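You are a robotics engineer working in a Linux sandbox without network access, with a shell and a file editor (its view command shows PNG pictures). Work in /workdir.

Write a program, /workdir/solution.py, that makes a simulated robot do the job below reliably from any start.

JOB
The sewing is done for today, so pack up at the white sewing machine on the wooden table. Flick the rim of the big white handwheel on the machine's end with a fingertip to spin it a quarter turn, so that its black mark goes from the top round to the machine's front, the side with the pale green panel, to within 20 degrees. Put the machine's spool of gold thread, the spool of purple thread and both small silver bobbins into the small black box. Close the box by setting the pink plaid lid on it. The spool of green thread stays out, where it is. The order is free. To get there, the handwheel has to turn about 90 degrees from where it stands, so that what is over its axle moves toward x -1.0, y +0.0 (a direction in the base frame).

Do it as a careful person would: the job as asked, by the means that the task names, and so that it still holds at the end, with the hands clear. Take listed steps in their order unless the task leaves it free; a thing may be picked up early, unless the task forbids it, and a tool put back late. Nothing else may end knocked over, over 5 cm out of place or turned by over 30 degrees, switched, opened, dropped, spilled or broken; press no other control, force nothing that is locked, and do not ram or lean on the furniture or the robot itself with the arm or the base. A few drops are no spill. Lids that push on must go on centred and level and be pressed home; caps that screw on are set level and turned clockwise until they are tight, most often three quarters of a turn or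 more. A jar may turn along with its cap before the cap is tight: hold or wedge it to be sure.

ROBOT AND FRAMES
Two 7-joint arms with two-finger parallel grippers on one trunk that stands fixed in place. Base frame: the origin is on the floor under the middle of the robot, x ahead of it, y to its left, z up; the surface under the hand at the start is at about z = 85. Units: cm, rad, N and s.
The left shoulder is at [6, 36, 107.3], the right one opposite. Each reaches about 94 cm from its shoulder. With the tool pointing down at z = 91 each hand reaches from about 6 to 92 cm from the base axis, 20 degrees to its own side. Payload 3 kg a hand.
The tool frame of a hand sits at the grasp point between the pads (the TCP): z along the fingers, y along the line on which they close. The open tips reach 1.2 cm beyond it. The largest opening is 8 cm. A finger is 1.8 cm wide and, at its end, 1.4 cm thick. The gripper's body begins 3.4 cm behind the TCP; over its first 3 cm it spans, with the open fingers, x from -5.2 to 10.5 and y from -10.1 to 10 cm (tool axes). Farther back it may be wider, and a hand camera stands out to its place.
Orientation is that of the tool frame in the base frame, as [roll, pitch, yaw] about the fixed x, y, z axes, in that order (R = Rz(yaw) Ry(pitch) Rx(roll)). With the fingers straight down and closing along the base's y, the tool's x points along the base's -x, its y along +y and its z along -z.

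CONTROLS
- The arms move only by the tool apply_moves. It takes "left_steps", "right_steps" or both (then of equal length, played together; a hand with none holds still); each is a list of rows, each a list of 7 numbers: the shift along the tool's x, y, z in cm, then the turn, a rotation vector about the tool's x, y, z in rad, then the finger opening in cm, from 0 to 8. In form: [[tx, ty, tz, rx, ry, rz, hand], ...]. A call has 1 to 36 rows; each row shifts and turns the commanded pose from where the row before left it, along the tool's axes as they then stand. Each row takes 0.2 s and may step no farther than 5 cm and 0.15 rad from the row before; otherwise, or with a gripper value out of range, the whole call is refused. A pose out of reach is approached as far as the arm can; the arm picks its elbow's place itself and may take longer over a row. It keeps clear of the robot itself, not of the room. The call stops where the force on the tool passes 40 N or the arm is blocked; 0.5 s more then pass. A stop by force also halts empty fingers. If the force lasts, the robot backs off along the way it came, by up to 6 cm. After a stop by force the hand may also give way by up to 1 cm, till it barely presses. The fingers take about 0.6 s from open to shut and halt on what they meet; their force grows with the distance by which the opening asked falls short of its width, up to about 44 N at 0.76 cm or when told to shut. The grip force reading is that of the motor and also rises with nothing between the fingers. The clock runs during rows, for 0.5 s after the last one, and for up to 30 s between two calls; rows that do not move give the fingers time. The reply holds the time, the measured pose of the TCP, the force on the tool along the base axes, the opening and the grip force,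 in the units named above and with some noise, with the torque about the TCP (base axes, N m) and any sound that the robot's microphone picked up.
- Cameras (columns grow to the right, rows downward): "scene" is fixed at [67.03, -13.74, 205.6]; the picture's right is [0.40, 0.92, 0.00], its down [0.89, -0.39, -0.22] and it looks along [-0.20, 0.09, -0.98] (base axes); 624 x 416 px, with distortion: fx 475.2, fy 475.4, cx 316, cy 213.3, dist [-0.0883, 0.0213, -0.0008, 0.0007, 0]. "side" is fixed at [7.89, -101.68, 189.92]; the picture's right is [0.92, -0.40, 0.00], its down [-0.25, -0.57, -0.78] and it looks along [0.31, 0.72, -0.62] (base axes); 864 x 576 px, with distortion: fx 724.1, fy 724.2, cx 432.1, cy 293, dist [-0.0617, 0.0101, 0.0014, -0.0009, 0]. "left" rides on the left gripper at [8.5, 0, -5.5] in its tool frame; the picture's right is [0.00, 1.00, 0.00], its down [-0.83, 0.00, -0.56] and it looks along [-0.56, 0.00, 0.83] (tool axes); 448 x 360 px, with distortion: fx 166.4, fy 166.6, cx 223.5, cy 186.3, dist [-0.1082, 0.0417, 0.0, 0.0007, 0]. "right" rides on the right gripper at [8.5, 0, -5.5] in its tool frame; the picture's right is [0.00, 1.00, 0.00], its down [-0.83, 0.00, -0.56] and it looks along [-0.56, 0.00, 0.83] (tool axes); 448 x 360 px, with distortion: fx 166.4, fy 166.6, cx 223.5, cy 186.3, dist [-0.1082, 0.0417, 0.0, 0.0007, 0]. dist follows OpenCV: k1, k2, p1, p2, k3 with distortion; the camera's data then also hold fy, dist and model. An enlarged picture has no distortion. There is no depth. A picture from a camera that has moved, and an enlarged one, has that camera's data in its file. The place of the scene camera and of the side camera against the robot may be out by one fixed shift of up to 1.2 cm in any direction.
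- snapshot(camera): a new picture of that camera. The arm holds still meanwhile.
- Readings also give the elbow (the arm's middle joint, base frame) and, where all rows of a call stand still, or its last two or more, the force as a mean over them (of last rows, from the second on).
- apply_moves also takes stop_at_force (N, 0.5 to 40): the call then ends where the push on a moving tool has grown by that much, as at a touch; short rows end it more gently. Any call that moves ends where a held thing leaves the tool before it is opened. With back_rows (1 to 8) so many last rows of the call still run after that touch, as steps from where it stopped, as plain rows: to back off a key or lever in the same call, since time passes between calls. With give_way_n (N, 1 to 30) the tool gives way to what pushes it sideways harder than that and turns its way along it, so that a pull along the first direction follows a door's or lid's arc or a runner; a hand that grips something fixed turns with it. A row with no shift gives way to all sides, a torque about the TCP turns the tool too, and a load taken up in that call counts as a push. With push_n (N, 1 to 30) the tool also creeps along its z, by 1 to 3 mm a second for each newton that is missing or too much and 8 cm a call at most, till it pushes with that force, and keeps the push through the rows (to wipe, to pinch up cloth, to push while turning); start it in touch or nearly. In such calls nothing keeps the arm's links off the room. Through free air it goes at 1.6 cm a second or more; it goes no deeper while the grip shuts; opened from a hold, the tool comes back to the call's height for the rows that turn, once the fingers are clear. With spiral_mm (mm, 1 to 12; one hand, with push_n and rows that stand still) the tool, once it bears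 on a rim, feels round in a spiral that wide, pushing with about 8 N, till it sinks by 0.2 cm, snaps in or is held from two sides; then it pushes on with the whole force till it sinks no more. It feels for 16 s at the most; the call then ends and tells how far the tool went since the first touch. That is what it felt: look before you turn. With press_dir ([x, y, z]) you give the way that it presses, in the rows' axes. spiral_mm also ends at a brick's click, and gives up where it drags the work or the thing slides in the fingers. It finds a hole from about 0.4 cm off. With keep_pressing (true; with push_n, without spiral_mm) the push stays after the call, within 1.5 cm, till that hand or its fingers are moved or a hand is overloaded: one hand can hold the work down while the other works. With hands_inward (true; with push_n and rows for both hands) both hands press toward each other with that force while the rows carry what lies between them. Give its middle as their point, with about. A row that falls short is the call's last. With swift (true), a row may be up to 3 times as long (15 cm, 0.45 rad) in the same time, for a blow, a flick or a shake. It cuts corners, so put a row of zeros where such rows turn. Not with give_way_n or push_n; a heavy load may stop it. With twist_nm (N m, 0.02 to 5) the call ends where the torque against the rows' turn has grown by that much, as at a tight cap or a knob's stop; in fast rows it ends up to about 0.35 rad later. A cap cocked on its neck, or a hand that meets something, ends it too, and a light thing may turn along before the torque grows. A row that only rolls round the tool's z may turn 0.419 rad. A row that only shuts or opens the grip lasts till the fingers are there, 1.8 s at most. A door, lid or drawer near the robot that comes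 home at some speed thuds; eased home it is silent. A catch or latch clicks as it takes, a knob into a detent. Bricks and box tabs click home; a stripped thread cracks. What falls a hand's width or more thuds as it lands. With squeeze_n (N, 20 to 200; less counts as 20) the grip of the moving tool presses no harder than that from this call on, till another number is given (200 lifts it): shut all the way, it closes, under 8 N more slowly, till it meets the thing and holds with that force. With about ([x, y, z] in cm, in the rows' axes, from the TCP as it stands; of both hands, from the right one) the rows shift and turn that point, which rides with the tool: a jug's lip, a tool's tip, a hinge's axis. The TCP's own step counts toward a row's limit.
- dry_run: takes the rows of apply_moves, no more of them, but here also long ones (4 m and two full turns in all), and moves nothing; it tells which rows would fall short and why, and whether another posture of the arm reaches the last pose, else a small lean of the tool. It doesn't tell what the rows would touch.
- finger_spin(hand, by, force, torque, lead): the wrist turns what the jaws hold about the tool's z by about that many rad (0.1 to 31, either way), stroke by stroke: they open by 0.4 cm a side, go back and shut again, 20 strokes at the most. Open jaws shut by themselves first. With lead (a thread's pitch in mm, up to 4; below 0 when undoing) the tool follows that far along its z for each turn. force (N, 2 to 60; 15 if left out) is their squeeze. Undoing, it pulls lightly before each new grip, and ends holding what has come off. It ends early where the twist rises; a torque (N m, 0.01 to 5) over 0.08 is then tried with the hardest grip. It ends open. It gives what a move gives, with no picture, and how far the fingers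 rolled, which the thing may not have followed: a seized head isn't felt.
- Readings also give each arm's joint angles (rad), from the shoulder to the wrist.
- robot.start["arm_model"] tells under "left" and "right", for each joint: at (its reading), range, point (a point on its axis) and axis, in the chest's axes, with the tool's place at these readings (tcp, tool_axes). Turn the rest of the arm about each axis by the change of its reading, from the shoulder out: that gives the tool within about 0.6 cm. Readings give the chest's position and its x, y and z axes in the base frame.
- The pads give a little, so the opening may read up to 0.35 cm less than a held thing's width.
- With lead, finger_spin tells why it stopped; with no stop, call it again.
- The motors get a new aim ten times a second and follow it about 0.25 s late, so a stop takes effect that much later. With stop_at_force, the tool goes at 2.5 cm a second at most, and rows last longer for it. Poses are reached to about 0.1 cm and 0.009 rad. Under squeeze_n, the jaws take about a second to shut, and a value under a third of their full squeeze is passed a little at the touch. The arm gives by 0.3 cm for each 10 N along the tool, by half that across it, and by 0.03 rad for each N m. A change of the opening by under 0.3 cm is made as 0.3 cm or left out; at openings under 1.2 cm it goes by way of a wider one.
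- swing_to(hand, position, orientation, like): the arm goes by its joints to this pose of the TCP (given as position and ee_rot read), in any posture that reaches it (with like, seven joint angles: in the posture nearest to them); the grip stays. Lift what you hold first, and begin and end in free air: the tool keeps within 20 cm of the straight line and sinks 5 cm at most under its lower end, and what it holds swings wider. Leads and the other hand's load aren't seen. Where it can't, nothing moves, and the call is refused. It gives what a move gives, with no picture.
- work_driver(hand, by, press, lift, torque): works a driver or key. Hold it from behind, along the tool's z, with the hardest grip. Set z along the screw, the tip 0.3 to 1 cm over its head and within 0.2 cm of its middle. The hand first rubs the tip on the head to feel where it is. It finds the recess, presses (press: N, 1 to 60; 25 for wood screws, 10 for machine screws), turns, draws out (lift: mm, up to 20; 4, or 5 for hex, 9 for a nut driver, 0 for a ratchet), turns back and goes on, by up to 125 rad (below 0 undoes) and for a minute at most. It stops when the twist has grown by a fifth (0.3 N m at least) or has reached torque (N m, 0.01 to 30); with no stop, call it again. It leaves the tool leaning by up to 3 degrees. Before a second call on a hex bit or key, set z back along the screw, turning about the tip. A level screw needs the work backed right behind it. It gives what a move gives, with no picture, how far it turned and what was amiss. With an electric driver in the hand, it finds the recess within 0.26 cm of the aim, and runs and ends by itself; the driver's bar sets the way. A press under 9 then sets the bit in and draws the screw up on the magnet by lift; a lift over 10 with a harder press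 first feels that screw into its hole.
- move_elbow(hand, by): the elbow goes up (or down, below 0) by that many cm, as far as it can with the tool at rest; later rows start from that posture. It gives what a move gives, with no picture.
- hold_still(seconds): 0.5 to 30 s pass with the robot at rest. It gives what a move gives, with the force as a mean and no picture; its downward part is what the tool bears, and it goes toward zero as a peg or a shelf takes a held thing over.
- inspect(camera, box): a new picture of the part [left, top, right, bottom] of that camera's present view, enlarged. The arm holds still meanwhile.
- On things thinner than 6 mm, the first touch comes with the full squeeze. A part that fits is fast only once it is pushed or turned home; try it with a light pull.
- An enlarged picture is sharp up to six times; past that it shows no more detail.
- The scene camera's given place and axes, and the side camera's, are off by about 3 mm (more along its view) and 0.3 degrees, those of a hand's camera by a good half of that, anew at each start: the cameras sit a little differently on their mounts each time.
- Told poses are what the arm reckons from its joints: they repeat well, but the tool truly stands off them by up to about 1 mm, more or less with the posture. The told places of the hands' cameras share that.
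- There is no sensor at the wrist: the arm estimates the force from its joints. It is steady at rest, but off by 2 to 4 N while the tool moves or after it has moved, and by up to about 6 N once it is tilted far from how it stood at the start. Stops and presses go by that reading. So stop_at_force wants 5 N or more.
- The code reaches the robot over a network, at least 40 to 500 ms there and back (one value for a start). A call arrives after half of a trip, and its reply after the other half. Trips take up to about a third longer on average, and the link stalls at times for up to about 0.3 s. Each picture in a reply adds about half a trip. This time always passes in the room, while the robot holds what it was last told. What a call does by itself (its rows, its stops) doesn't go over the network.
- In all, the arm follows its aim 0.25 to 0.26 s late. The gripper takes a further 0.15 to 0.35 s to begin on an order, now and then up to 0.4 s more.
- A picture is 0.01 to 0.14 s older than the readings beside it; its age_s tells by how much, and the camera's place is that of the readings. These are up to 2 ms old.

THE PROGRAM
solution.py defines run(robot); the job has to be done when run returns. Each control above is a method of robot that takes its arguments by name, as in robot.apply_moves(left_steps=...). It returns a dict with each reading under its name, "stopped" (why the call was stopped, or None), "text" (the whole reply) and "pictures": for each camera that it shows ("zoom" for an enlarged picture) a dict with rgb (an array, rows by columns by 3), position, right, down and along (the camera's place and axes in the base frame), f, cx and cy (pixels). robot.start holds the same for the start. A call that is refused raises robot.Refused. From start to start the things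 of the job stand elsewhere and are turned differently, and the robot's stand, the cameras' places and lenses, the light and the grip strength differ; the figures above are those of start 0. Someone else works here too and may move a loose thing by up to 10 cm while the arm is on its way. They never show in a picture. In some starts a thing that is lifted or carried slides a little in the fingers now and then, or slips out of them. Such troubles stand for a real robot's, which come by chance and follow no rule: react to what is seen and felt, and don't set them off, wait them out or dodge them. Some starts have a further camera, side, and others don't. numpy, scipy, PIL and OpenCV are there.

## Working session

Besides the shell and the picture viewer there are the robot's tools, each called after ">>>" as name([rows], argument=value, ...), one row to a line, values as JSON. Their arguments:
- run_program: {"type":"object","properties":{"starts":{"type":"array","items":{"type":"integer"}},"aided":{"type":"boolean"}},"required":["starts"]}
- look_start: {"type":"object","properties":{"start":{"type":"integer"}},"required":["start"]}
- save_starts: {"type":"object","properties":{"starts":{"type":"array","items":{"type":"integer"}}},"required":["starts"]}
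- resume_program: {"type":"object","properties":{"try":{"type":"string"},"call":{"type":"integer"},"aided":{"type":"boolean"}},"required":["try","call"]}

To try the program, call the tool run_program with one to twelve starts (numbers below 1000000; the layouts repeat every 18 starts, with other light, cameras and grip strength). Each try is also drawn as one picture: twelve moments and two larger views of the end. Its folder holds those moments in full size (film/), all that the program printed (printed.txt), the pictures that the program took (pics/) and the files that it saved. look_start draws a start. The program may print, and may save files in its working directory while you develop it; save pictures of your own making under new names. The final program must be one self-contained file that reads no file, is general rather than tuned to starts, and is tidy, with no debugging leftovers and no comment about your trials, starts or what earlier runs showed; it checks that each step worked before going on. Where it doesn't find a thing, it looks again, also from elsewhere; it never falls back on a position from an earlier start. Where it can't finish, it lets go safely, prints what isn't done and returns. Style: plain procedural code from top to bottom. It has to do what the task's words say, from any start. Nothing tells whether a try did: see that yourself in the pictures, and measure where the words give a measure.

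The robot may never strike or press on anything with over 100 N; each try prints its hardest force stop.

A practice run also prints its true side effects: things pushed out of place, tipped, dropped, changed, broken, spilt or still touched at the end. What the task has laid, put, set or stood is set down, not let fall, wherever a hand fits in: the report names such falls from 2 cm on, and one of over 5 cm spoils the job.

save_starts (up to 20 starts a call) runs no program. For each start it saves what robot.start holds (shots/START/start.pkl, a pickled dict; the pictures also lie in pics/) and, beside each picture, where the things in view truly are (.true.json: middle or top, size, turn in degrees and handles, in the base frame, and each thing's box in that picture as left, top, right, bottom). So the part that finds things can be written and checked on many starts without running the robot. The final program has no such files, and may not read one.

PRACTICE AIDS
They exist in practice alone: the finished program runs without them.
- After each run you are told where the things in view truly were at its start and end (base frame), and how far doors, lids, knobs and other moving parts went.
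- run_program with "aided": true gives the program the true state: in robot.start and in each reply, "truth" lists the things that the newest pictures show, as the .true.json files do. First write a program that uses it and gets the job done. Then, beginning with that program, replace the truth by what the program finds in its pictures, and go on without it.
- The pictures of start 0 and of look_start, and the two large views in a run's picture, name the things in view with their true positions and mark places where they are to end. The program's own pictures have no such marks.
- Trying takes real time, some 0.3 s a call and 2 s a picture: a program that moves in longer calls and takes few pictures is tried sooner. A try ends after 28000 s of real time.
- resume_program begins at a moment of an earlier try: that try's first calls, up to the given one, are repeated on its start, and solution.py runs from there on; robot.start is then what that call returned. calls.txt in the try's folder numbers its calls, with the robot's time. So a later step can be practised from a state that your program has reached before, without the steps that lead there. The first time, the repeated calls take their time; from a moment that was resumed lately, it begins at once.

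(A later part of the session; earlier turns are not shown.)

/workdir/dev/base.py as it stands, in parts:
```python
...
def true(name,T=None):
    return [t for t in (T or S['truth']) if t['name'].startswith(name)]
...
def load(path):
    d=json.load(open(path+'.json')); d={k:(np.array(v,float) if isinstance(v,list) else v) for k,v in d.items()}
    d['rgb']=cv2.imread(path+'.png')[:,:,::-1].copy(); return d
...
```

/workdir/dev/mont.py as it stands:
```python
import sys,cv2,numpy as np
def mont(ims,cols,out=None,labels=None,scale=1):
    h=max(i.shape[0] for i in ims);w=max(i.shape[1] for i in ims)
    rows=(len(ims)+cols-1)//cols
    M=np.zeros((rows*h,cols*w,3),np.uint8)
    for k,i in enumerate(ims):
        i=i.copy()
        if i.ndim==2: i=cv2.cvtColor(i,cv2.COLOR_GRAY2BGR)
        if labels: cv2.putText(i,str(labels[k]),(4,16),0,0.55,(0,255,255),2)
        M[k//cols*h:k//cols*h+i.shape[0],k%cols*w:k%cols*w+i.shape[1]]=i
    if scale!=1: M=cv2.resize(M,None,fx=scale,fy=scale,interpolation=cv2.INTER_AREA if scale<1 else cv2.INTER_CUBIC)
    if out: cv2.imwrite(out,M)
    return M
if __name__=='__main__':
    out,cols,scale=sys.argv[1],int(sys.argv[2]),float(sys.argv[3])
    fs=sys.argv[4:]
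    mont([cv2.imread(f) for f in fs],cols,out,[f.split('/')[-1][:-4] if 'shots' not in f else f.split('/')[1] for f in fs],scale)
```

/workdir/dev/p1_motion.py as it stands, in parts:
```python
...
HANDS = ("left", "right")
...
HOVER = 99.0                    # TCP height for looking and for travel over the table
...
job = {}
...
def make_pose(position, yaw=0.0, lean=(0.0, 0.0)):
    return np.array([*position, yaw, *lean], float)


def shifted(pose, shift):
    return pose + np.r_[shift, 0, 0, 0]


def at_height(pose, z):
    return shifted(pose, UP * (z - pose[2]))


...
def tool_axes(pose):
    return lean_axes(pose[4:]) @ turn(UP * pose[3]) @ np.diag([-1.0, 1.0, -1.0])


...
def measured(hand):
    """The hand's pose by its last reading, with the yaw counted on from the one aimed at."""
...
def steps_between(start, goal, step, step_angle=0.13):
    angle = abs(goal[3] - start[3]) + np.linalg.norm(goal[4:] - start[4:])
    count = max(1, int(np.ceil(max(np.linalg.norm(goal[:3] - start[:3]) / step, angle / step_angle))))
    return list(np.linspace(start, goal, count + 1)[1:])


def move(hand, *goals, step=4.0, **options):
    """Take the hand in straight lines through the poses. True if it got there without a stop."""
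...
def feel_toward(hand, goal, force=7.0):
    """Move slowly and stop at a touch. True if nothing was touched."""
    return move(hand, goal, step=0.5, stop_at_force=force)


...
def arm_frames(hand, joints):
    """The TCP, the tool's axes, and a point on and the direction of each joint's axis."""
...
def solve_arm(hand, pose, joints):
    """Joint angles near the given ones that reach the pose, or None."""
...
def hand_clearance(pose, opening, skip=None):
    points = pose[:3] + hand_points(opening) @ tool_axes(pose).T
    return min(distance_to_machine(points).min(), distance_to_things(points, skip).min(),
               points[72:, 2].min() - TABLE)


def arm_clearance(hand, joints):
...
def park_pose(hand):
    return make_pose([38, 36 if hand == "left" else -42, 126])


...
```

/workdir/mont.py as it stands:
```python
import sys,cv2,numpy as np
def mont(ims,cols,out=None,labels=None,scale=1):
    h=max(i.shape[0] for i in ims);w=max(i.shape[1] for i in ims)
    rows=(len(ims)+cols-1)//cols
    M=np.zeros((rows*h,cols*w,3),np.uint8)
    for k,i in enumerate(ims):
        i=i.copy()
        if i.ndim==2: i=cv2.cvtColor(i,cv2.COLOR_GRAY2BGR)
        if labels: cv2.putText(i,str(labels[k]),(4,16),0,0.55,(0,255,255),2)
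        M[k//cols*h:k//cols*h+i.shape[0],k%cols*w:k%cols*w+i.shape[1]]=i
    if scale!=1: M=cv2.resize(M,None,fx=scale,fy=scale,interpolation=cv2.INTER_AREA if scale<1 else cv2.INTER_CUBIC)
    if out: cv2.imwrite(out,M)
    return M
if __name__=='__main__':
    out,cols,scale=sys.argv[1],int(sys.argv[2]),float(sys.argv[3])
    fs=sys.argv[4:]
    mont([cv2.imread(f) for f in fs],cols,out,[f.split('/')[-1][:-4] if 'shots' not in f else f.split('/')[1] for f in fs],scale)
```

View /workdir/start0/pics/000_side.png

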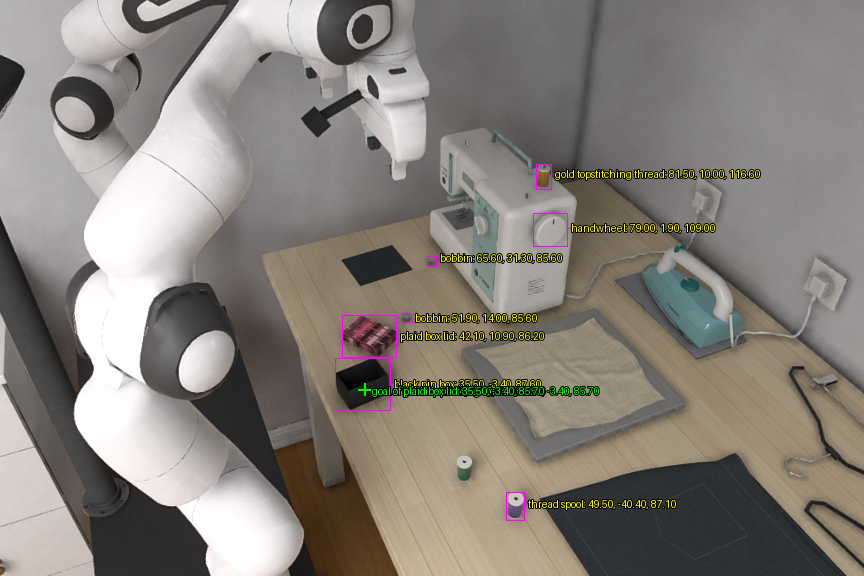

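```bash
cd /workdir && cat > dev/t5.py <<'EOF'
import pickle,time
exec(open('dev/p1_motion.py').read())
s=pickle.load(open('shots/2/start.pkl','rb'))
job.update(reply=s,arm_model=s['arm_model'],chest=np.array(s['chest position']),things=[],aim={h:np.zeros(6) for h in HANDS},opening={h:8.0 for h in HANDS},lens={})
for h in HANDS: job['aim'][h]=measured(h); print(np.array(s['arm_model'][h]['range']).T)
job['wheel']=np.array([79,1.9,109.])
h='left'; at=[65.1,6.5]
for lean in (0,0.15,0.25,0.35):
  for y in np.arange(-4,1.3,0.52):
    g=make_pose([*at,86.4+lean*.9],y,[lean,0]); a=tool_axes(g)[:,2]
    ps=[shifted(g,a*(HOVER-g[2])/a[2]),shifted(g,-a*5),g]
    q=s[h+'_joint angles']; out=[]
    for p in steps_between(job['aim'][h],ps[0],12,0.6)+ps[1:]:
        q=solve_arm(h,p,q)
        if q is None: break
        out.append(round(arm_clearance(h,q),1))
    print(lean,round(y,2),[round(hand_clearance(p,3.4),1) for p in ps],out[-3:],None if q is None else q.round(2))
EOF
python3 dev/t5.py 2>&1 | sed 's/np.float64//g'
```

```text
[[-2.86234 -1.72788 -2.86234  0.10472 -2.86234 -0.57596 -3.64774]
 [ 2.86234  1.72788  2.86234  3.03687  2.86234  3.12414  2.07694]]
[[-2.86234 -1.72788 -2.86234  0.10472 -2.86234 -0.57596 -3.64774]
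 [ 2.86234  1.72788  2.86234  3.03687  2.86234  3.12414  2.07694]]
0 -4.0 [(-5.8), (-5.8), (-5.8)] [(-0.9), (-1.9), (-1.9)] [ 0.26  0.61  0.23  1.77 -0.19  0.78 -3.42]
0 -3.48 [(-2.9), (-2.9), (-2.9)] [(-0.9), (-1.9), (-1.9)] [ 0.25  0.61  0.23  1.77 -0.19  0.78 -2.9 ]
0 -2.96 [(-5.8), (-5.8), (-5.8)] [(-0.9), (-1.9), (-1.9)] [ 0.25  0.61  0.24  1.77 -0.19  0.78 -2.38]
0 -2.44 [(-5.3), (-5.3), (-5.3)] [(-1.0), (-1.9), (-1.9)] [ 0.25  0.61  0.24  1.77 -0.2   0.78 -1.86]
0 -1.92 [(-3.9), (-3.9), (-3.9)] [(-1.0), (-1.9), (-1.9)] [ 0.24  0.61  0.25  1.77 -0.2   0.78 -1.33]
0 -1.4 [(-5.7), (-5.7), (-5.4)] [(-1.0), (-1.9), (-1.9)] [ 0.24  0.61  0.25  1.77 -0.2   0.78 -0.81]
0 -0.88 [(-5.8), (-5.8), (-5.8)] [(-0.9), (-1.9), (-1.9)] [ 0.23  0.61  0.25  1.77 -0.21  0.78 -0.29]
0 -0.36 [(-2.5), (-2.5), (-2.5)] [(-0.9), (-1.9), (-1.9)] [ 0.23  0.61  0.26  1.77 -0.21  0.78  0.23]
0 0.16 [(-1.4), (-1.4), (-1.4)] [(-0.9), (-1.9), (-1.9)] [ 0.23  0.61  0.26  1.77 -0.21  0.79  0.75]
0 0.68 [(-1.5), (-1.5), (-1.5)] [(-0.9), (-1.9), (-1.9)] [ 0.22  0.61  0.27  1.77 -0.22  0.79  1.28]
0 1.2 [(-3.7), (-3.7), (-3.7)] [(-0.9), (-1.9), (-1.9)] [ 0.22  0.62  0.27  1.77 -0.22  0.79  1.8 ]
0.15 -4.0 [(-2.9), (-4.0), (-4.7)] [(3.1), (0.5), (0.3)] [ 0.27  0.56  0.21  1.88 -0.32  0.59 -3.3 ]
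0.15 -3.48 [(-2.2), (-2.9), (-2.9)] [(3.1), (0.5), (0.3)] [ 0.26  0.56  0.22  1.88 -0.33  0.59 -2.78]
0.15 -2.96 [(-3.7), (-4.9), (-5.5)] [(3.1), (0.5), (0.3)] [ 0.25  0.56  0.23  1.88 -0.33  0.59 -2.26]
0.15 -2.44 [(-2.8), (-4.0), (-4.7)] [(3.1), (0.5), (0.3)] [ 0.25  0.57  0.23  1.88 -0.34  0.6  -1.73]
0.15 -1.92 [(-3.2), (-3.2), (-3.7)] [(3.1), (0.5), (0.3)] [ 0.24  0.57  0.24  1.88 -0.34  0.6  -1.21]
0.15 -1.4 [(-3.5), (-4.5), (-5.1)] [(3.1), (0.5), (0.3)] [ 0.24  0.57  0.24  1.88 -0.35  0.6  -0.69]
0.15 -0.88 [(-2.9), (-4.1), (-4.8)] [(3.1), (0.5), (0.3)] [ 0.23  0.57  0.25  1.88 -0.35  0.6  -0.16]
0.15 -0.36 [(-1.1), (-0.8), (-1.5)] [(3.1), (0.5), (0.3)] [ 0.23  0.57  0.25  1.88 -0.36  0.6   0.36]
0.15 0.16 [(-0.1), (-0.1), (-0.9)] [(3.1), (0.5), (0.3)] [ 0.22  0.57  0.26  1.88 -0.36  0.6   0.88]
0.15 0.68 [(0.4), (-0.5), (-0.9)] [(3.1), (0.5), (0.3)] [ 0.22  0.57  0.26  1.88 -0.37  0.6   1.41]
0.15 1.2 [(-2.9), (-2.9), (-3.7)] [(9.9), (3.1), (0.5)] None
0.25 -4.0 [(-0.9), (-2.8), (-4.1)] [(5.2), (2.4), (1.7)] [ 0.27  0.54  0.2   1.94 -0.46  0.48 -3.18]
0.25 -3.48 [(-2.2), (-2.2), (-2.9)] [(5.2), (2.4), (1.7)] [ 0.26  0.54  0.21  1.94 -0.47  0.48 -2.65]
0.25 -2.96 [(-2.3), (-3.8), (-5.1)] [(5.2), (2.4), (1.7)] [ 0.26  0.55  0.21  1.94 -0.47  0.48 -2.13]
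0.25 -2.44 [(-1.0), (-2.9), (-4.2)] [(5.2), (2.4), (1.7)] [ 0.25  0.55  0.22  1.94 -0.48  0.48 -1.61]
0.25 -1.92 [(-1.9), (-3.2), (-3.2)] [(5.2), (2.4), (1.7)] [ 0.24  0.55  0.23  1.94 -0.49  0.48 -1.08]
0.25 -1.4 [(-2.0), (-3.6), (-4.6)] [(5.2), (2.4), (1.7)] [ 0.24  0.55  0.23  1.94 -0.49  0.49 -0.56]
0.25 -0.88 [(-1.0), (-2.9), (-4.2)] [(5.2), (2.4), (1.7)] [ 0.23  0.55  0.24  1.94 -0.5   0.49 -0.03]
0.25 -0.36 [(0.7), (0.4), (-0.8)] [(5.2), (2.4), (1.7)] [ 0.23  0.55  0.25  1.94 -0.51  0.49  0.49]
0.25 0.16 [(1.6), (0.8), (-0.4)] [(5.2), (2.4), (1.7)] [ 0.22  0.55  0.25  1.94 -0.51  0.49  1.01]
0.25 0.68 [(1.5), (0.4), (-0.6)] [(5.2), (2.4), (1.7)] [ 0.21  0.55  0.26  1.94 -0.52  0.49  1.54]
0.25 1.2 [(-1.9), (-2.9), (-2.9)] [(28.0), (19.5), (11.6)] None
0.35 -4.0 [(-0.9), (-1.8), (-3.5)] [(7.6), (4.3), (3.1)] [ 0.27  0.53  0.19  1.98 -0.66  0.38 -3.  ]
0.35 -3.48 [(-0.2), (-2.2), (-2.7)] [(7.6), (4.3), (3.1)] [ 0.26  0.53  0.19  1.98 -0.67  0.39 -2.47]
0.35 -2.96 [(-0.4), (-3.1), (-4.4)] [(7.6), (4.3), (3.1)] [ 0.25  0.53  0.2   1.98 -0.68  0.39 -1.95]
0.35 -2.44 [(-0.9), (-1.9), (-3.6)] [(7.6), (4.3), (3.1)] [ 0.24  0.54  0.21  1.98 -0.69  0.39 -1.42]
0.35 -1.92 [(0.0), (-2.6), (-3.2)] [(7.6), (4.3), (3.1)] [ 0.24  0.54  0.22  1.98 -0.69  0.39 -0.9 ]
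0.35 -1.4 [(-0.8), (-2.8), (-4.2)] [(7.6), (4.3), (3.1)] [ 0.23  0.54  0.23  1.98 -0.7   0.4  -0.38]
0.35 -0.88 [(-1.0), (-1.9), (-3.6)] [(7.6), (4.3), (3.1)] [ 0.22  0.54  0.23  1.98 -0.71  0.4   0.15]
0.35 -0.36 [(2.1), (1.4), (-0.3)] [(7.6), (4.3), (3.1)] [ 0.22  0.54  0.24  1.98 -0.71  0.4   0.67]
0.35 0.16 [(3.1), (1.8), (0.1)] [(7.6), (4.3), (3.1)] [ 0.21  0.54  0.25  1.97 -0.72  0.4   1.2 ]
0.35 0.68 [(2.6), (1.0), (0.0)] [(7.6), (4.3), (3.1)] [ 0.2   0.54  0.26  1.97 -0.73  0.41  1.72]
0.35 1.2 [(0.0), (-2.3), (-2.9)] [(28.7), (20.6), (13.5)] None
```

```bash
cd /workdir && cat > dev/t5.py <<'EOF'
import pickle,time
exec(open('dev/p1_motion.py').read())
s=pickle.load(open('shots/2/start.pkl','rb'))
job.update(reply=s,arm_model=s['arm_model'],chest=np.array(s['chest position']),things=[],aim={h:np.zeros(6) for h in HANDS},opening={h:8.0 for h in HANDS},lens={})
for h in HANDS: job['aim'][h]=measured(h)
job['wheel']=np.array([79,1.9,109.])
h='right'; at=[31.1,-16.7]
for lean in (0,):
  for y in np.arange(-1,4,1):
    g=make_pose([*at,89.1],y,[lean,0]); a=tool_axes(g)[:,2]
    ps=[shifted(g,a*(HOVER-g[2])/a[2]),shifted(g,-a*5),g]
    q=s[h+'_joint angles']; out=[]
    for p in steps_between(job['aim'][h],ps[0],12,0.6)+ps[1:]:
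        q=solve_arm(h,p,q)
        if q is None: break
        out.append(round(arm_clearance(h,q),1))
    print(lean,round(y,2),[round(hand_clearance(p,3.4),1) for p in ps],out[-3:],None if q is None else q.round(2))
print(arm_frames(h,s[h+'_joint angles'])[2].round(1),arm_frames(h,s[h+'_joint angles'])[0])
EOF
python3 dev/t5.py 2>&1 | sed 's/np.float64//g'; grep -n "" runs/010_start2/calls.txt | tail -22; python3 - <<'EOF'
import pickle,json,numpy as np
for s in range(18):
    d=pickle.load(open(f'/workdir/shots/{s}/start.pkl','rb'))
    T={}
    for c in d['pictures']:
        for t in json.load(open(f'/workdir/shots/{s}/pics/000_{c}.true.json'))['things']:
            T[(t['name'],tuple(t['centre']))]=t
    W=[k[1] for k in T if k[0]=='handwheel']
    W=np.array(W[0]) if W else None
    print(s,W,' '.join('%s(%.0f,%.0f)'%(k[0][:3],k[1][0],k[1][1])+('y%.0f'%T[k]['yaw'] if k[0][:3] in('bla','pla') else '') for k in sorted(T) if k[0][:3] in('bla','bob','pla','thr')), '| bob-W',[(round(k[1][0]-W[0],1),round(k[1][1]-W[1],1)) for k in T if k[0]=='bobbin'] if W is not None else '')
EOF
```

```text
0 -1 [(17.4), (12.5), (7.5)] [(36.9), (29.5), (19.6)] None
0 0 [(17.4), (12.5), (7.5)] [(36.9), (29.5), (19.6)] None
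0 1 [(17.4), (12.5), (7.5)] [(36.9), (29.5), (19.6)] None
0 2 [(17.4), (12.5), (7.5)] [(36.9), (29.6), (19.6)] None
0 3 [(17.4), (12.5), (7.5)] [(32.9), (26.2), (19.6)] None
[[  6.  -36.  107.3]
 [  6.  -36.  107.3]
 [ -1.1 -37.5 138.1]
 [  6.3 -34.4 139.9]
 [ 37.4 -20.5 159.5]
 [ 37.4 -20.5 159.5]
 [ 45.5 -17.  148.8]] [ 45.49452538 -17.02198916 138.77623152]
94:94 128.4 s apply_moves
95:95 129.6 s apply_moves
96:96 130.6 s apply_moves
97:97 131.6 s apply_moves
98:98 135.1 s apply_moves
99:99 135.2 s inspect
100:100 135.3 s inspect
101:101 137.0 s apply_moves
102:102 140.0 s apply_moves
103:103 141.2 s apply_moves
104:104 142.5 s apply_moves
105:105 143.5 s apply_moves
106:106 145.0 s apply_moves
107:107 145.1 s inspect
108:108 152.1 s apply_moves
109:109 152.2 s snapshot
110:110 152.4 s inspect
111:111 153.4 s apply_moves
112:112 156.2 s apply_moves
113:113 157.4 s apply_moves
114:114 158.4 s apply_moves
115:115 159.4 s apply_moves
0 [ 79.    1.9 109. ] bla(36,-3)y7 bob(52,14) bob(66,31) pla(42,11)y122 thr(50,-40) | bob-W [(np.float64(-13.4), np.float64(29.4)), (np.float64(-27.1), np.float64(12.1))]
1 [ 74.    1.9 109. ] bla(42,-4)y100 bob(48,11) bob(59,24) pla(50,22)y-59 thr(52,-37) | bob-W [(np.float64(-26.1), np.float64(9.0)), (np.float64(-14.9), np.float64(22.0))]
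2 [ 79.    1.9 109. ] bla(33,-3)y178 bob(38,25) bob(65,6) pla(38,8)y-81 thr(31,-17) | bob-W [(np.float64(-13.9), np.float64(4.6)), (np.float64(-41.3), np.float64(22.7))]
3 [ 69.   -3.1 109. ] bla(36,-6)y115 bob(45,-2) bob(52,2) pla(25,8)y165 thr(27,-8) | bob-W [(np.float64(-17.1), np.float64(5.6)), (np.float64(-24.0), np.float64(0.7))]
4 [ 69.    1.9 109. ] bla(24,-9)y-152 bob(31,25) bob(56,9) pla(25,6)y-4 thr(32,-19) | bob-W [(np.float64(-13.5), np.float64(6.7)), (np.float64(-37.7), np.float64(23.0))]
5 [ 69.    6.9 109. ] bla(22,-5)y-95 bob(28,20) bob(55,12) pla(38,13)y171 thr(40,-5) | bob-W [(np.float64(-41.1), np.float64(12.8)), (np.float64(-13.7), np.float64(5.3))]
6 [ 74.   16.9 109. ] bla(34,13)y45 bob(44,32) bob(51,22) pla(32,30)y-44 thr(42,-23) | bob-W [(np.float64(-30.5), np.float64(14.8)), (np.float64(-22.8), np.float64(4.6))]
7 [ 84.    6.9 109. ] bla(40,-6)y-20 bob(55,13) bob(70,34) pla(39,12)y-116 thr(52,-34) | bob-W [(np.float64(-29.2), np.float64(6.4)), (np.float64(-14.5), np.float64(27.1))]
8 [ 69.    1.9 109. ] bla(41,-1)y77 bob(36,22) bob(40,27) pla(26,9)y-160 thr(30,-11) | bob-W [(np.float64(-29.2), np.float64(24.8)), (np.float64(-33.2), np.float64(20.6))]
9 [ 84.    6.9 109. ] bla(48,-3)y139 bob(53,7) bob(60,16) pla(45,17)y50 thr(48,-12) | bob-W [(np.float64(-31.1), np.float64(0.3)), (np.float64(-23.9), np.float64(9.6))]
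10 [ 74.    6.9 109. ] bla(42,-5)y167 bob(57,31) bob(61,19) pla(40,21)y172 thr(29,-25) | bob-W [(np.float64(-13.0), np.float64(12.1)), (np.float64(-17.1), np.float64(23.9))]
11 [ 74.    6.9 109. ] bla(40,-9)y-72 bob(36,24) bob(41,23) pla(27,2)y9 thr(32,-20) | bob-W [(np.float64(-38.0), np.float64(17.1)), (np.float64(-33.4), np.float64(16.5))]
12 [ 69.    6.9 109. ] bla(27,-9)y-22 bob(43,6) bob(50,13) pla(28,4)y7 thr(38,-32) | bob-W [(np.float64(-18.9), np.float64(5.8)), (np.float64(-25.8), np.float64(-1.4))]
13 [ 79.    1.9 109. ] bla(36,-12)y-42 bob(42,20) bob(49,-4) pla(33,10)y75 thr(35,-4) | bob-W [(np.float64(-29.9), np.float64(-6.1)), (np.float64(-36.7), np.float64(17.8))]
14 [ 69.   -3.1 109. ] bla(23,2)y143 bob(42,-5) bob(56,29) pla(30,15)y56 thr(24,-7) | bob-W [(np.float64(-27.5), np.float64(-1.7)), (np.float64(-13.1), np.float64(32.4))]
15 [ 74.    6.9 109. ] bla(29,-10)y-130 bob(41,18) bob(47,25) pla(30,8)y-101 thr(36,-27) | bob-W [(np.float64(-32.6), np.float64(11.6)), (np.float64(-27.3), np.float64(18.0))]
16 [ 69.    1.9 109. ] bla(23,-3)y-93 bob(34,0) bob(56,31) pla(30,13)y-147 thr(45,-32) | bob-W [(np.float64(-13.4), np.float64(29.4)), (np.float64(-34.5), np.float64(-1.4))]
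17 [ 69.    1.9 109. ] bla(36,-6)y2 bob(40,28) bob(53,28) pla(29,18)y128 thr(27,-34) | bob-W [(np.float64(-16.1), np.float64(26.5)), (np.float64(-29.2), np.float64(25.8))]
```

```bash
cd /workdir && cat >> dev/t5.py <<'EOF'
q=s[h+'_joint angles']
for p in steps_between(job['aim'][h],make_pose([*at,89.1]),4,0.6):
    q2=solve_arm(h,p,q); print(p.round(1),None if q2 is None else q2.round(2))
    if q2 is not None: q=q2
EOF
python3 dev/t5.py 2>&1 | sed 's/np.float64//g' | tail -14; python3 - <<'EOF'
import pickle,numpy as np
L=pickle.load(open('/workdir/runs/010_start2/log.pkl','rb'))
print(len(L['log']),[ (l['tag'],l['pic']['rgb'].shape[:2]) for l in L['log']])
EOF
```

```text
 [ 45.5 -17.  148.8]] [ 45.49452538 -17.02198916 138.77623152]
[ 44.3 -17.  135.   -0.    0.    0. ] [ 0.21 -0.32  0.19  1.69  0.06  1.77  0.4 ]
[ 43.2 -17.  131.1  -0.    0.    0. ] [ 0.22 -0.4   0.19  1.86  0.07  1.68  0.4 ]
[ 42.1 -16.9 127.3  -0.    0.    0. ] [ 0.23 -0.46  0.19  2.01  0.09  1.59  0.4 ]
[ 41.  -16.9 123.5  -0.    0.    0. ] [ 0.24 -0.51  0.2   2.15  0.1   1.5   0.4 ]
[ 39.9 -16.9 119.7  -0.    0.    0. ] [ 0.25 -0.55  0.21  2.28  0.11  1.41  0.41]
[ 38.8 -16.9 115.9  -0.    0.    0. ] [ 0.26 -0.58  0.22  2.4   0.12  1.32  0.41]
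[ 37.7 -16.8 112.   -0.    0.    0. ] [ 0.27 -0.6   0.23  2.51  0.14  1.23  0.42]
[ 36.6 -16.8 108.2  -0.    0.    0. ] [ 0.28 -0.61  0.25  2.61  0.16  1.13  0.42]
[ 35.5 -16.8 104.4  -0.    0.    0. ] [ 0.3  -0.61  0.27  2.71  0.18  1.03  0.43]
[ 34.4 -16.8 100.6  -0.    0.    0. ] [ 0.32 -0.58  0.29  2.79  0.2   0.92  0.44]
[ 33.3 -16.7  96.7  -0.    0.    0. ] [ 0.33 -0.53  0.31  2.87  0.22  0.8   0.45]
[ 32.2 -16.7  92.9  -0.    0.    0. ] [ 0.35 -0.45  0.34  2.93  0.24  0.66  0.46]
[ 31.1 -16.7  89.1   0.    0.    0. ] None
42 [('machine wide', (360, 448)), ('machine', (358, 448)), ('survey wide', (360, 448)), ('survey', (358, 448)), ('survey', (358, 448)), ('survey', (358, 448)), ('survey', (358, 448)), ('survey wide', (360, 448)), ('survey', (358, 448)), ('survey', (358, 448)), ('survey', (358, 448)), ('survey', (358, 448)), ('box calib', (358, 448)), ('calib', (358, 448)), ('calib', (358, 448)), ('calib', (358, 448)), ('wheel wide', (360, 448)), ('wheel', (358, 448)), ('wheel', (358, 448)), ('box calib', (358, 448)), ('calib', (358, 448)), ('calib', (358, 448)), ('calib', (358, 448)), ('lost', (360, 448)), ('lost', (360, 448)), ('lost', (360, 448)), ('hover wide bobbin', (360, 448)), ('hover bobbin', (358, 448)), ('box holding bobbin', (358, 448)), ('held bobbin', (358, 448)), ('box after bobbin', (358, 448)), ('box swept', (358, 448)), ('gold wide', (360, 448)), ('gold', (358, 448)), ('held gold lean', (358, 448)), ('hover wide gold', (360, 448)), ('hover gold', (358, 448)), ('box holding gold', (358, 448)), ('held gold', (358, 448)), ('box after gold', (358, 448)), ('hover wide lid', (360, 448)), ('hover lid', (358, 448))]
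```

```bash
cd /workdir && cp solution.py dev/aided_v1.py && cat > dev/e5.py <<'EOF'

def rows_for(hand,goals):
    poses=[job['aim'][hand]]
    for g in goals: poses+=steps_between(poses[-1],g,15,0.45)
    rows=[]
    for before, after in zip(poses, poses[1:]):
        axes = tool_axes(before)
        twist = Rotation.from_matrix(axes.T @ tool_axes(after)).as_rotvec()
        rows.append([*(axes.T @ (after - before)[:3]).tolist(), *twist.tolist(), 4])
    return rows
def run(robot):
    s=robot.start
    job.update(robot=robot,reply=s,arm_model=s['arm_model'],chest=np.array(s['chest position']),things=[],aim={h:np.zeros(6) for h in HANDS},opening={h:8.0 for h in HANDS},lens={})
    for h in HANDS: job['aim'][h]=measured(h)
    move('left',park_pose('left')); move('right',make_pose([40,-36,126]))
    for k,(x,y,yaw) in enumerate([(31,-22,0),(27,-34,0),(22,-28,1.5),(22,-16,0),(24,-40,0)]):
        g=make_pose([x,y,91],yaw)
        r=robot.dry_run(right_steps=rows_for('right',[at_height(g,105),at_height(g,87)])); print({k:v for k,v in r.items()})
        ok=move('right',at_height(g,105)); print('  ',ok,measured('right').round(2),job['reply']['right_joint angles'],job['reply']['time'])
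        ok=move('right',g); print('  ',ok,measured('right').round(2),job['reply']['right_joint angles'],job['reply']['right_elbow'],job['reply']['time'],job['reply']['stopped'])
        if not ok: print(job['reply']['text'][:400])
        move('right',at_height(job['aim']['right'],105)); move('right',make_pose([40,-36,126])); print('  back',job['reply']['right_joint angles'])
EOF
cat dev/p1_motion.py dev/e5.py > solution.py
```

```text
(no output)
```

>>> run_program(starts=[9], aided=true)

```text
start 9: the program ran to its end; ended at 47 s after 27 calls; force stops 0; side effects: none; picture: runs/011_start9/film.png
truly, at the start (base frame, cm): handwheel middle [84.0, 6.9, 109.0], turned to -0.0 degrees (shut 0.0, open 360.0); bobbin middle [52.9, 7.2, 85.6], turned -1.0 degrees; black pin box middle [48.1, -3.0, 87.6], turned 139.0 degrees; bobbin middle [60.1, 16.5, 85.6], turned -166.0 degrees; gold topstitching thread middle [86.5, 15.0, 116.6], turned -90.0 degrees; thread spool middle [47.5, -11.8, 87.1], turned 150.0 degrees; plaid box lid middle [44.7, 17.0, 86.2], turned 50.0 degrees
truly, at the end (base frame, cm): handwheel middle [84.0, 6.9, 109.0], turned to -0.0 degrees (shut 0.0, open 360.0); bobbin middle [52.9, 7.2, 85.6], turned -1.0 degrees; black pin box middle [48.1, -3.0, 87.6], turned 139.0 degrees; bobbin middle [60.1, 16.5, 85.6], turned -166.0 degrees; gold topstitching thread middle [86.5, 15.0, 116.6], turned -90.0 degrees; thread spool middle [47.5, -11.8, 87.1], turned 150.0 degrees; plaid box lid middle [44.7, 17.0, 86.2], turned 50.0 degrees; thread spool middle [50.0, -25.0, 87.1], turned -90.0 degrees; stitch dial middle [73.5, 16.7, 107.2], turned to -40.0 degrees (shut -40.0, open 40.0); start and stop key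 middle [76.5, 42.0, 104.0], slid to -0.0 (shut 0.0, open 0.2)
truly, parts that move: handwheel turns from 0 (shut) to 360 (open) degrees: -0 at the start, -0 to -0 on the way, -0 at the end; stitch dial turns from -40 (shut) to 40 (open) degrees: -40 at the start, -40 to -40 on the way, -40 at the end; start and stop key slides from 0 (shut) to 2 (open) mm: -0 at the start, -0 to -0 on the way, -0 at the end
nd 0.0 rad; another posture of the arm reaches the last pose)', 'right hand would fall short': 'row 3, 4 (row 3: joint 2, 4 at its end (1 is at the shoulder); short by 6.8 cm and 0.0 rad; another posture of the arm reaches the last pose)', 'truth': [{'name': 'handwheel', 'centre': [84.0, 6.9, 109.0], 'handles': [[84.0, 6.8, 109.0]], 'moves': 'turns', 'axis': [0.0, -1.0, 0.0], 'pivot': [84.0, 7.0, 109.0], 'now': -0.0, 'shut_open': [0.0, 360.0]}, {'name': 'bobbin', 'centre': [52.9, 7.2, 85.6], 'size': [2.0, 2.0, 1.2], 'yaw': -1.0, 'tilt': 0, 'foot_top_z': [85.0, 86.2]}, {'name': 'black pin box', 'centre': [48.1, -3.0, 87.6], 'size': [8.8, 6.0, 5.2], 'yaw': 139.0, 'tilt': 0, 'foot_top_z': [85.0, 90.2]}, {'name': 'bobbin', 'centre': [60.1, 16.5, 85.6], 'size': [2.0, 2.0, 1.2], 'yaw': -166.0, 'tilt': 0, 'foot_top_z': [85.0, 86.2]}, {'name': 'gold topstitching thread', 'centre': [86.5, 15.0, 116.6], 'size': [2.6, 2.6, 4.2], 'yaw': -90.0, 'tilt': 0, 'foot_top_z': [114.5, 118.7]}, {'name': 'thread spool', 'centre': [47.5, -11.8, 87.1], 'size': [2.6, 2.6, 4.2], 'yaw': 150.0, 'tilt': 0, 'foot_top_z': [85.0, 89.2]}, {'name': 'plaid box lid', 'centre': [44.7, 17.0, 86.2], 'size': [9.6, 6.8, 2.4], 'yaw': 50.0, 'tilt': 0, 'foot_top_z': [85.0, 87.4]}, {'name': 'thread spool', 'centre': [50.0, -25.0, 87.1], 'size': [2.6, 2.6, 4.2], 'yaw': -90.0, 'tilt': 0, 'foot_top_z': [85.0, 89.2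]}, {'name': 'stitch dial', 'centre': [73.5, 16.7, 107.2], 'handles': [[73.0, 16.7, 107.2]], 'moves': 'turns', 'axis': [1.0, 0.0, 0.0], 'pivot': [74.0, 16.7, 107.2], 'now': -40.0, 'shut_open': [-40.0, 40.0]}, {'name': 'start and stop key', 'centre': [76.5, 42.0, 104.0], 'handles': [[76.3, 42.0, 104.0]], 'moves': 'slides', 'axis': [1.0, 0.0, 0.0], 'now': -0.0, 'shut_open': [0.0, 0.2]}], 'pictures': {}}
   True [ 24.05 -39.95 104.93   0.     0.     0.  ] [-0.674, -1.457, 0.384, 3.033, 0.384, 1.559, -0.635] 42.5
   False [ 24.2  -39.94 102.79   0.    -0.     0.  ] [-1.082, -1.719, 0.717, 3.033, 0.731, 1.803, -1.011] [-4.31, -5.0, 108.8] 43.9 None
time: 43.9
left_position: [37.99, 35.99, 126.0]
left_ee_rot: [3.141, 0.0, 3.142]
left_ft_force: [0.5, 0.0, -1.8]
left_torque: [-0.01, 0.0, -0.03]
left_grip_width: 8.0
left_finger_force: 0.1
left_joint angles: [0.162, -0.728, -0.103, 2.241, -0.068, 1.628, 0.082]
left_elbow: [-8.58, 39.31, 136.32]
right_position: [24.2, -39.94, 102.79]
right_ee_rot: [3.14, -0.002, -3.14]
right_ft_force: [-0.4, -0.1,
  back [-1.325, -1.075, 0.675, 2.142, 0.62, 1.901, -0.737]
```

```bash
cd /workdir && sed "s/'truth'.*//" runs/011_start9/printed.txt | cut -c1-420 | grep -v "^left\|^right\|^time"
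```

```text
{'stopped': None, 'text': 'every row is in reach', 'every row is in reach': '', 
   True [ 30.94 -22.02 104.92  -0.    -0.    -0.  ] [0.581, -0.859, -0.066, 2.859, -0.058, 1.143, 0.562] 7.4
   True [ 30.98 -21.98  91.03   0.    -0.     0.  ] [1.058, -0.628, -0.737, 3.032, -0.648, 0.714, 0.944] [4.2, -50.59, 136.49] 9.5 None
  back [1.047, -0.911, -0.602, 2.166, -0.471, 1.766, 0.548]
{'stopped': None, 'text': "right hand would fall short: row 3, 4 (row 3: the arm would meet the robot's body; short by 5.3 cm and 0.0 rad; another posture of the arm reaches the last pose)", 'right hand would fall short': "row 3, 4 (row 3: the arm would meet the robot's body; short by 5.3 cm and 0.0 rad; another posture of the arm reaches the last pose)", 
   True [ 26.96 -33.92 105.05   0.     0.    -0.  ] [0.784, -1.424, -0.571, 2.967, -0.567, 1.571, 0.689] 15.9
   False [ 26.99 -33.96 101.21   0.    -0.     0.  ] [0.895, -1.55, -0.773, 3.033, -0.775, 1.628, 0.819] [-9.19, -64.19, 113.81] 17.2 None
  back [1.262, -1.035, -0.665, 2.145, -0.586, 1.868, 0.689]
{'stopped': None, 'text': 'right hand would fall short: row 5, 6 (row 5: joint 2, 4 at its end (1 is at the shoulder); short by 7.7 cm and 0.0 rad; another posture of the arm reaches the last pose)', 'right hand would fall short': 'row 5, 6 (row 5: joint 2, 4 at its end (1 is at the shoulder); short by 7.7 cm and 0.0 rad; another posture of the arm reaches the last pose)', 
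   True [ 22.01 -28.03 105.     1.5    0.     0.  ] [1.19, -1.62, -0.557, 3.012, -0.564, 1.726, -0.377] 24.1
   False [ 22.02 -28.04 103.75   1.49  -0.     0.  ] [1.267, -1.696, -0.641, 3.032, -0.649, 1.78, -0.293] [1.09, -68.2, 109.89] 25.1 None
  back [0.934, -0.85, -0.553, 2.173, -0.412, 1.728, 0.473]
{'stopped': None, 'text': 'every row is in reach', 'every row is in reach': '', 
   True [ 2.1990e+01 -1.6030e+01  1.0491e+02  1.0000e-02  0.0000e+00 -1.0000e-02] [1.065, -1.002, -0.159, 2.922, -0.147, 1.225, 1.025] 32.5
   True [ 2.206e+01 -1.601e+01  9.100e+01 -0.000e+00  1.000e-02 -0.000e+00] [-0.066, -1.55, 1.353, 3.033, 1.349, 1.567, 0.038] [-24.9, -25.8, 109.79] 35.3 None
  back [-0.689, -0.754, 0.435, 2.183, 0.293, 1.667, -0.335]
{'stopped': None, 'text': 'right hand would fall short: row 3, 4 (row 3: joint 2, 4 at its end (1 is at the shoulder); short by 6.8 cm and 0.0 rad; another posture of the arm reaches the last pose)', 'right hand would fall short': 'row 3, 4 (row 3: joint 2, 4 at its end (1 is at the shoulder); short by 6.8 cm and 0.0 rad; another posture of the arm reaches the last pose)', 
   True [ 24.05 -39.95 104.93   0.     0.     0.  ] [-0.674, -1.457, 0.384, 3.033, 0.384, 1.559, -0.635] 42.5
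   False [ 24.2  -39.94 102.79   0.    -0.     0.  ] [-1.082, -1.719, 0.717, 3.033, 0.731, 1.803, -1.011] [-4.31, -5.0, 108.8] 43.9 None
  back [-1.325, -1.075, 0.675, 2.142, 0.62, 1.901, -0.737]
```

```bash
cd /workdir && cat > logsheet.py <<'EOF'
import pickle,sys,glob,cv2
from mont import mont
run=sys.argv[1]; L=pickle.load(open(glob.glob(f'runs/{run}*/log.pkl')[0],'rb'))['log']
sel=[int(a) for a in sys.argv[2:]] or range(len(L))
mont([L[i]['pic']['rgb'][:,:,::-1].copy() for i in sel],4,'v/a.png',['%d %s'%(i,L[i]['tag']) for i in sel])
EOF
python3 logsheet.py 010 0 1 2 3 4 9 13 17 27 28 29 31 33 37 39 41
```

```text
(no output)
```

View /workdir/v/a.png

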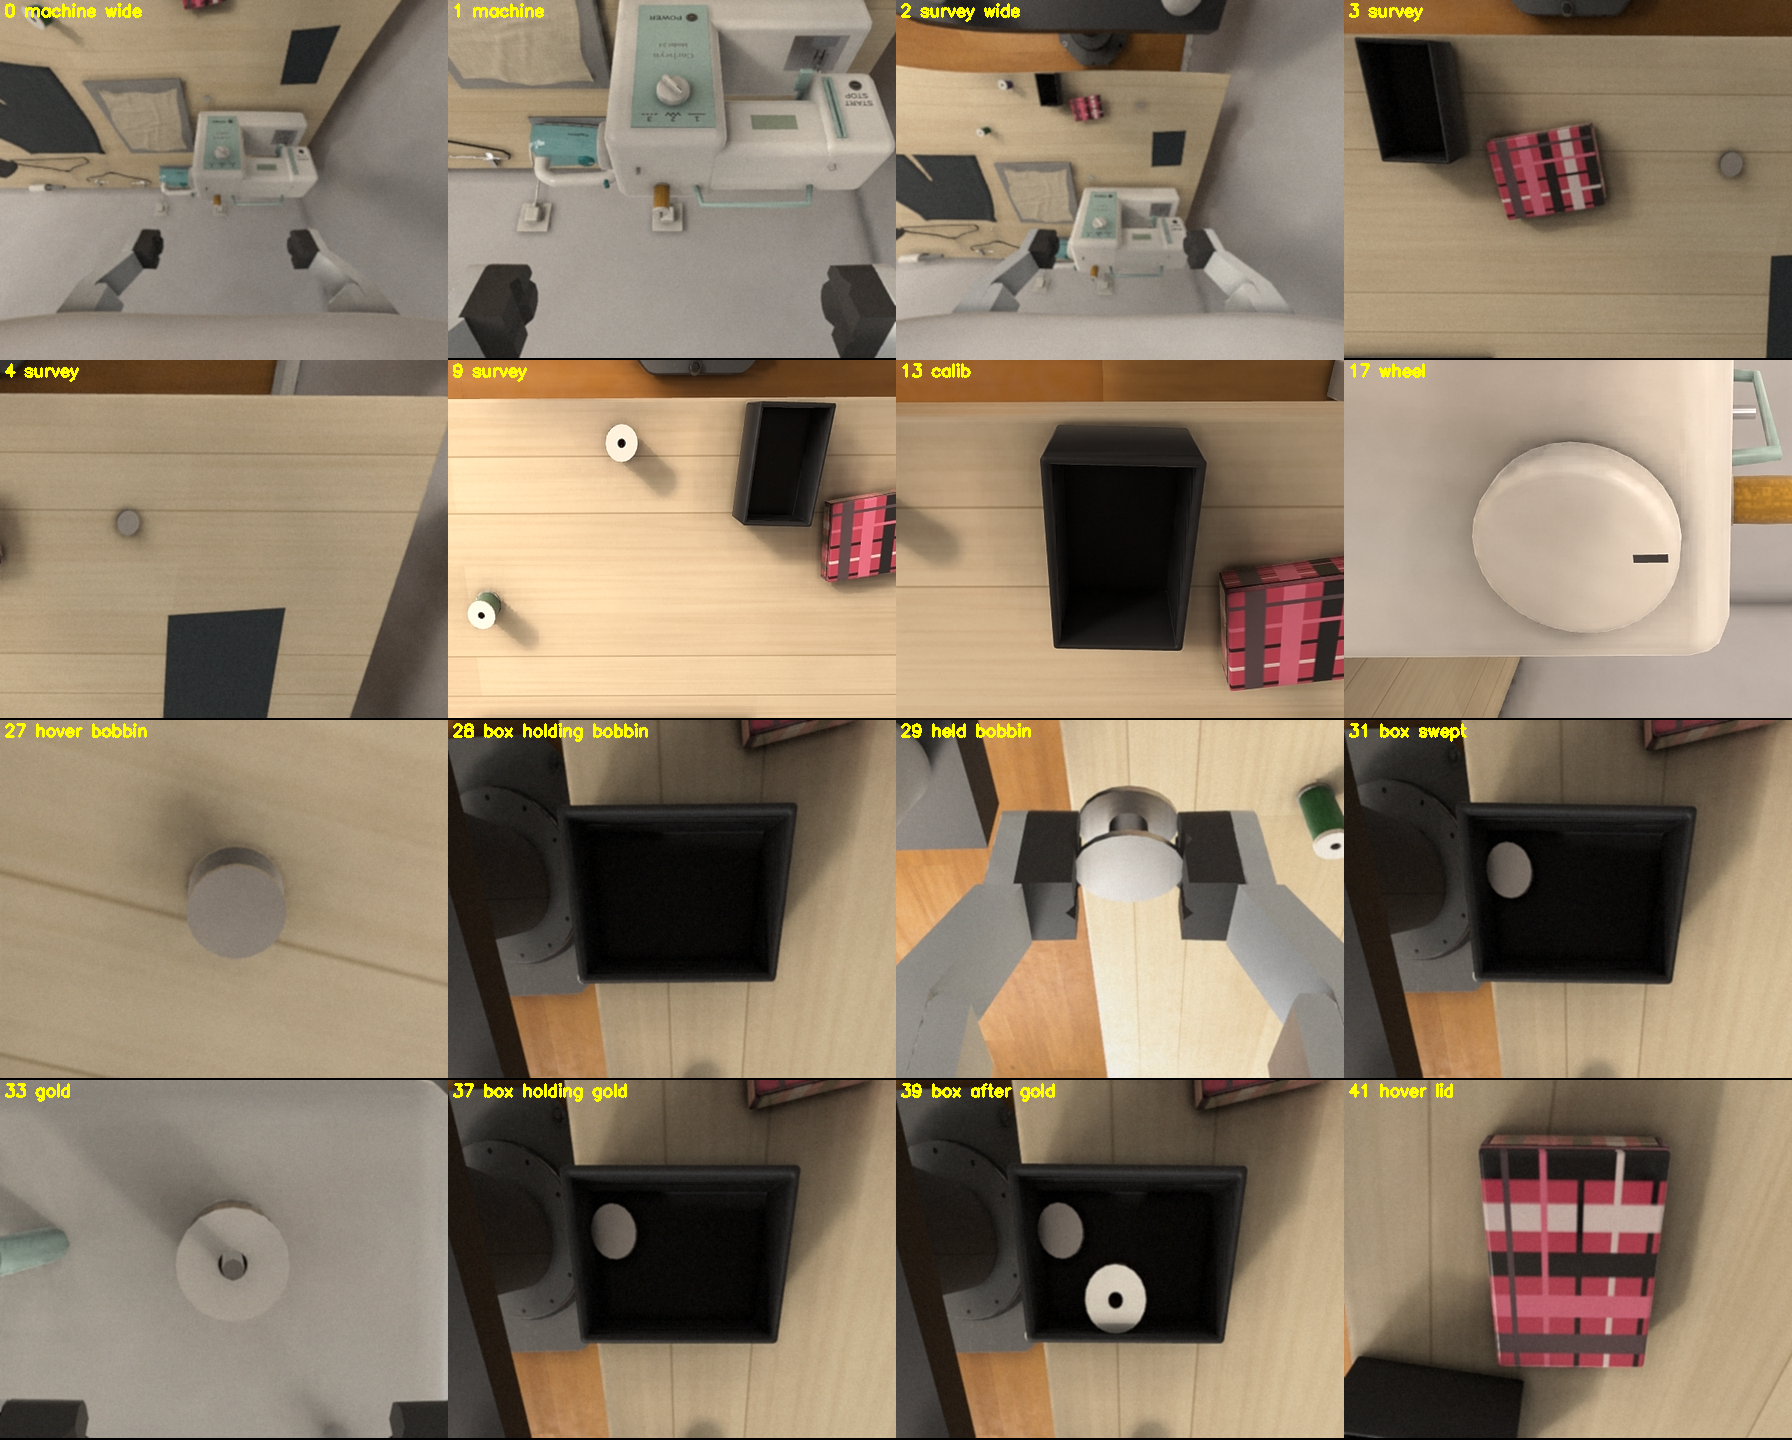

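```bash
cd /workdir && cat > dev/e6.py <<'EOF'

def run(robot):
    s=robot.start
    job.update(robot=robot,reply=s,arm_model=s['arm_model'],chest=np.array(s['chest position']),things=[],aim={h:np.zeros(6) for h in HANDS},opening={h:3.4 for h in HANDS},lens={})
    for h in HANDS: job['aim'][h]=measured(h)
    W=np.array([84.0,6.9,109]); job['wheel']=W
    move('left',make_pose([55,0,120])); move('right',make_pose([45,-42,126]),make_pose([55,-32,122],np.pi,[0,np.pi/2-0.2]) if 0 else make_pose([57,-26,118],0,[0,1.1]))
    robot.snapshot(camera='right'); move('right',park_pose('right'))
    move('left',make_pose([63,24,110])); 
    for dy in (27,18,10,4.5):
        for lean in (0,0.15,0.3):
            g=make_pose([W[0]-19,W[1]+dy,85+0.2+1.2*np.cos(lean)+0.92*np.sin(lean)],0,[lean,0])
            move('left',at_height(g,92),g)
            ok=feel_toward('left',shifted(g,[8,0,0]),6); p=measured('left')
            print(dy,lean,'stop at',(p[:3]-W).round(2),ok,job['reply']['left_ft_force'],job['reply']['left_torque'],'model',hand_clearance(p,3.4).round(2),arm_clearance('left',job['reply']['left_joint angles']).round(2))
            if dy in (10,) and lean==0: robot.inspect(camera='side',box=[380,120,680,320]) if 'side' in s['pictures'] else 0
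            move('left',g,at_height(g,92))
EOF
cat dev/p1_motion.py dev/e6.py > solution.py
```

```text
(no output)
```

>>> run_program(starts=[7], aided=true)

```text
start 7: the program ran to its end; ended at 83 s after 42 calls; force stops 0; side effects: none; picture: runs/012_start7/film.png
truly, at the start (base frame, cm): handwheel middle [84.0, 6.9, 109.0], turned to -0.0 degrees (shut 0.0, open 360.0); bobbin middle [54.8, 13.3, 85.6], turned -163.0 degrees; black pin box middle [40.0, -5.6, 87.6], turned -20.0 degrees; bobbin middle [69.5, 34.0, 85.6], turned -39.0 degrees; gold topstitching thread middle [86.5, 15.0, 116.6], turned -90.0 degrees; thread spool middle [52.0, -34.1, 87.1], turned -67.0 degrees; plaid box lid middle [38.8, 11.7, 86.2], turned -116.0 degrees
truly, at the end (base frame, cm): handwheel middle [84.1, 6.9, 109.0], turned to -0.0 degrees (shut 0.0, open 360.0); bobbin middle [54.8, 13.3, 85.6], turned -163.0 degrees; black pin box middle [40.0, -5.6, 87.6], turned -20.0 degrees; bobbin middle [69.5, 34.0, 85.6], turned -39.0 degrees; gold topstitching thread middle [86.5, 15.0, 116.6], turned -90.0 degrees; thread spool middle [52.0, -34.1, 87.1], turned -67.0 degrees; plaid box lid middle [38.8, 11.7, 86.2], turned -116.0 degrees; sewing machine power key middle [74.4, 19.5, 92.5], slid to -0.0 (shut 0.0, open 0.2); stitch dial middle [73.6, 16.7, 107.2], turned to -39.1 degrees (shut -40.0, open 40.0); sewing machine middle [82.9, 27.4, 102.2], turned -90.0 degrees; felt pressing board middle [80.0, -12.0, 85.8], turned -90.0 degrees; linen square middle [80.3, -12.3, 86.7], its own corners [[65.5, 2.2, 86.7], [65.1, -24.0, 87.4], [93.4, -25.5, 86.7], [94.1, 0.6, 87.1]], 100% lying open; presser foot lever middle [77.0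, 34.9, 103.2], turned to 0.0 degrees (shut 0.0, open 45.0); denim offcut middle [60.5, 40.6, 85.1], its own corners [[52.9, 45.8, 85.1], [54.2, 33.9, 85.1], [68.1, 35.5, 85.1], [66.8, 47.4, 85.1]], 100% lying open; thread spool middle [50.0, -25.0, 87.1], turned -90.0 degrees
truly, parts that move: handwheel turns from 0 (shut) to 360 (open) degrees: -0 at the start, -0 to -0 on the way, -0 at the end; stitch dial turns from -40 (shut) to 40 (open) degrees: -40 at the start, -40 to -39.1 on the way, -39.1 at the end; presser foot lever turns from 0 (shut) to 45 (open) degrees: 0 at the start, 0 to 0 on the way, 0 at the end; sewing machine power key slides from 0 (shut) to 2 (open) mm: -0 at the start, -0 to -0 on the way, -0 at the end
27 0 stop at [-15.79  27.01 -22.6 ] False [-1.0, 0.1, 0.0] [0.07, -0.04, 0.09] model 0.58 -0.73
27 0.15 stop at [-13.87  27.03 -22.5 ] False [-0.6, 0.9, 1.0] [-0.11, -0.05, 0.0] model -0.55 -0.23
27 0.3 stop at [-13.06  26.95 -22.39] False [0.0, 1.2, 0.3] [-0.16, -0.04, 0.07] model -0.7 1.28
18 0 stop at [-14.7   18.04 -22.56] False [-2.8, 1.2, 1.8] [-0.05, -0.09, 0.01] model -0.3 -0.2
18 0.15 stop at [-13.94  17.92 -22.45] False [-0.3, 0.2, -0.1] [-0.07, 0.0, 0.01] model -0.49 1.49
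18 0.3 stop at [-13.12  18.03 -22.34] False [-0.4, 0.6, 0.1] [-0.07, -0.09, 0.02] model -0.65 2.92
10 0 stop at [-15.71   9.94 -22.54] False [5.8, -1.1, 3.3] [0.18, 0.6, 0.05] model -0.16 -1.51
10 0.15 stop at [-14.11   9.94 -22.56] False [-1.0, 0.7, -0.9] [-0.09, -0.15, -0.01] model -0.33 -0.23
10 0.3 stop at [-13.26  10.06 -22.33] False [-0.6, 1.2, 0.9] [-0.13, -0.08, 0.06] model -0.5 1.23
4.5 0 stop at [-14.79   4.46 -22.6 ] False [0.0, 1.0, -0.1] [-0.16, 0.07, -0.07] model -1.03 -1.08
4.5 0.15 stop at [-14.1    4.53 -22.45] False [0.5, 1.1, 0.1] [-0.12, 0.13, -0.06] model -0.34 0.45
4.5 0.3 stop at [-13.24   4.54 -22.38] False [0.5, 0.3, 0.4] [-0.03, 0.06, -0.03] model -0.51 1.91
```

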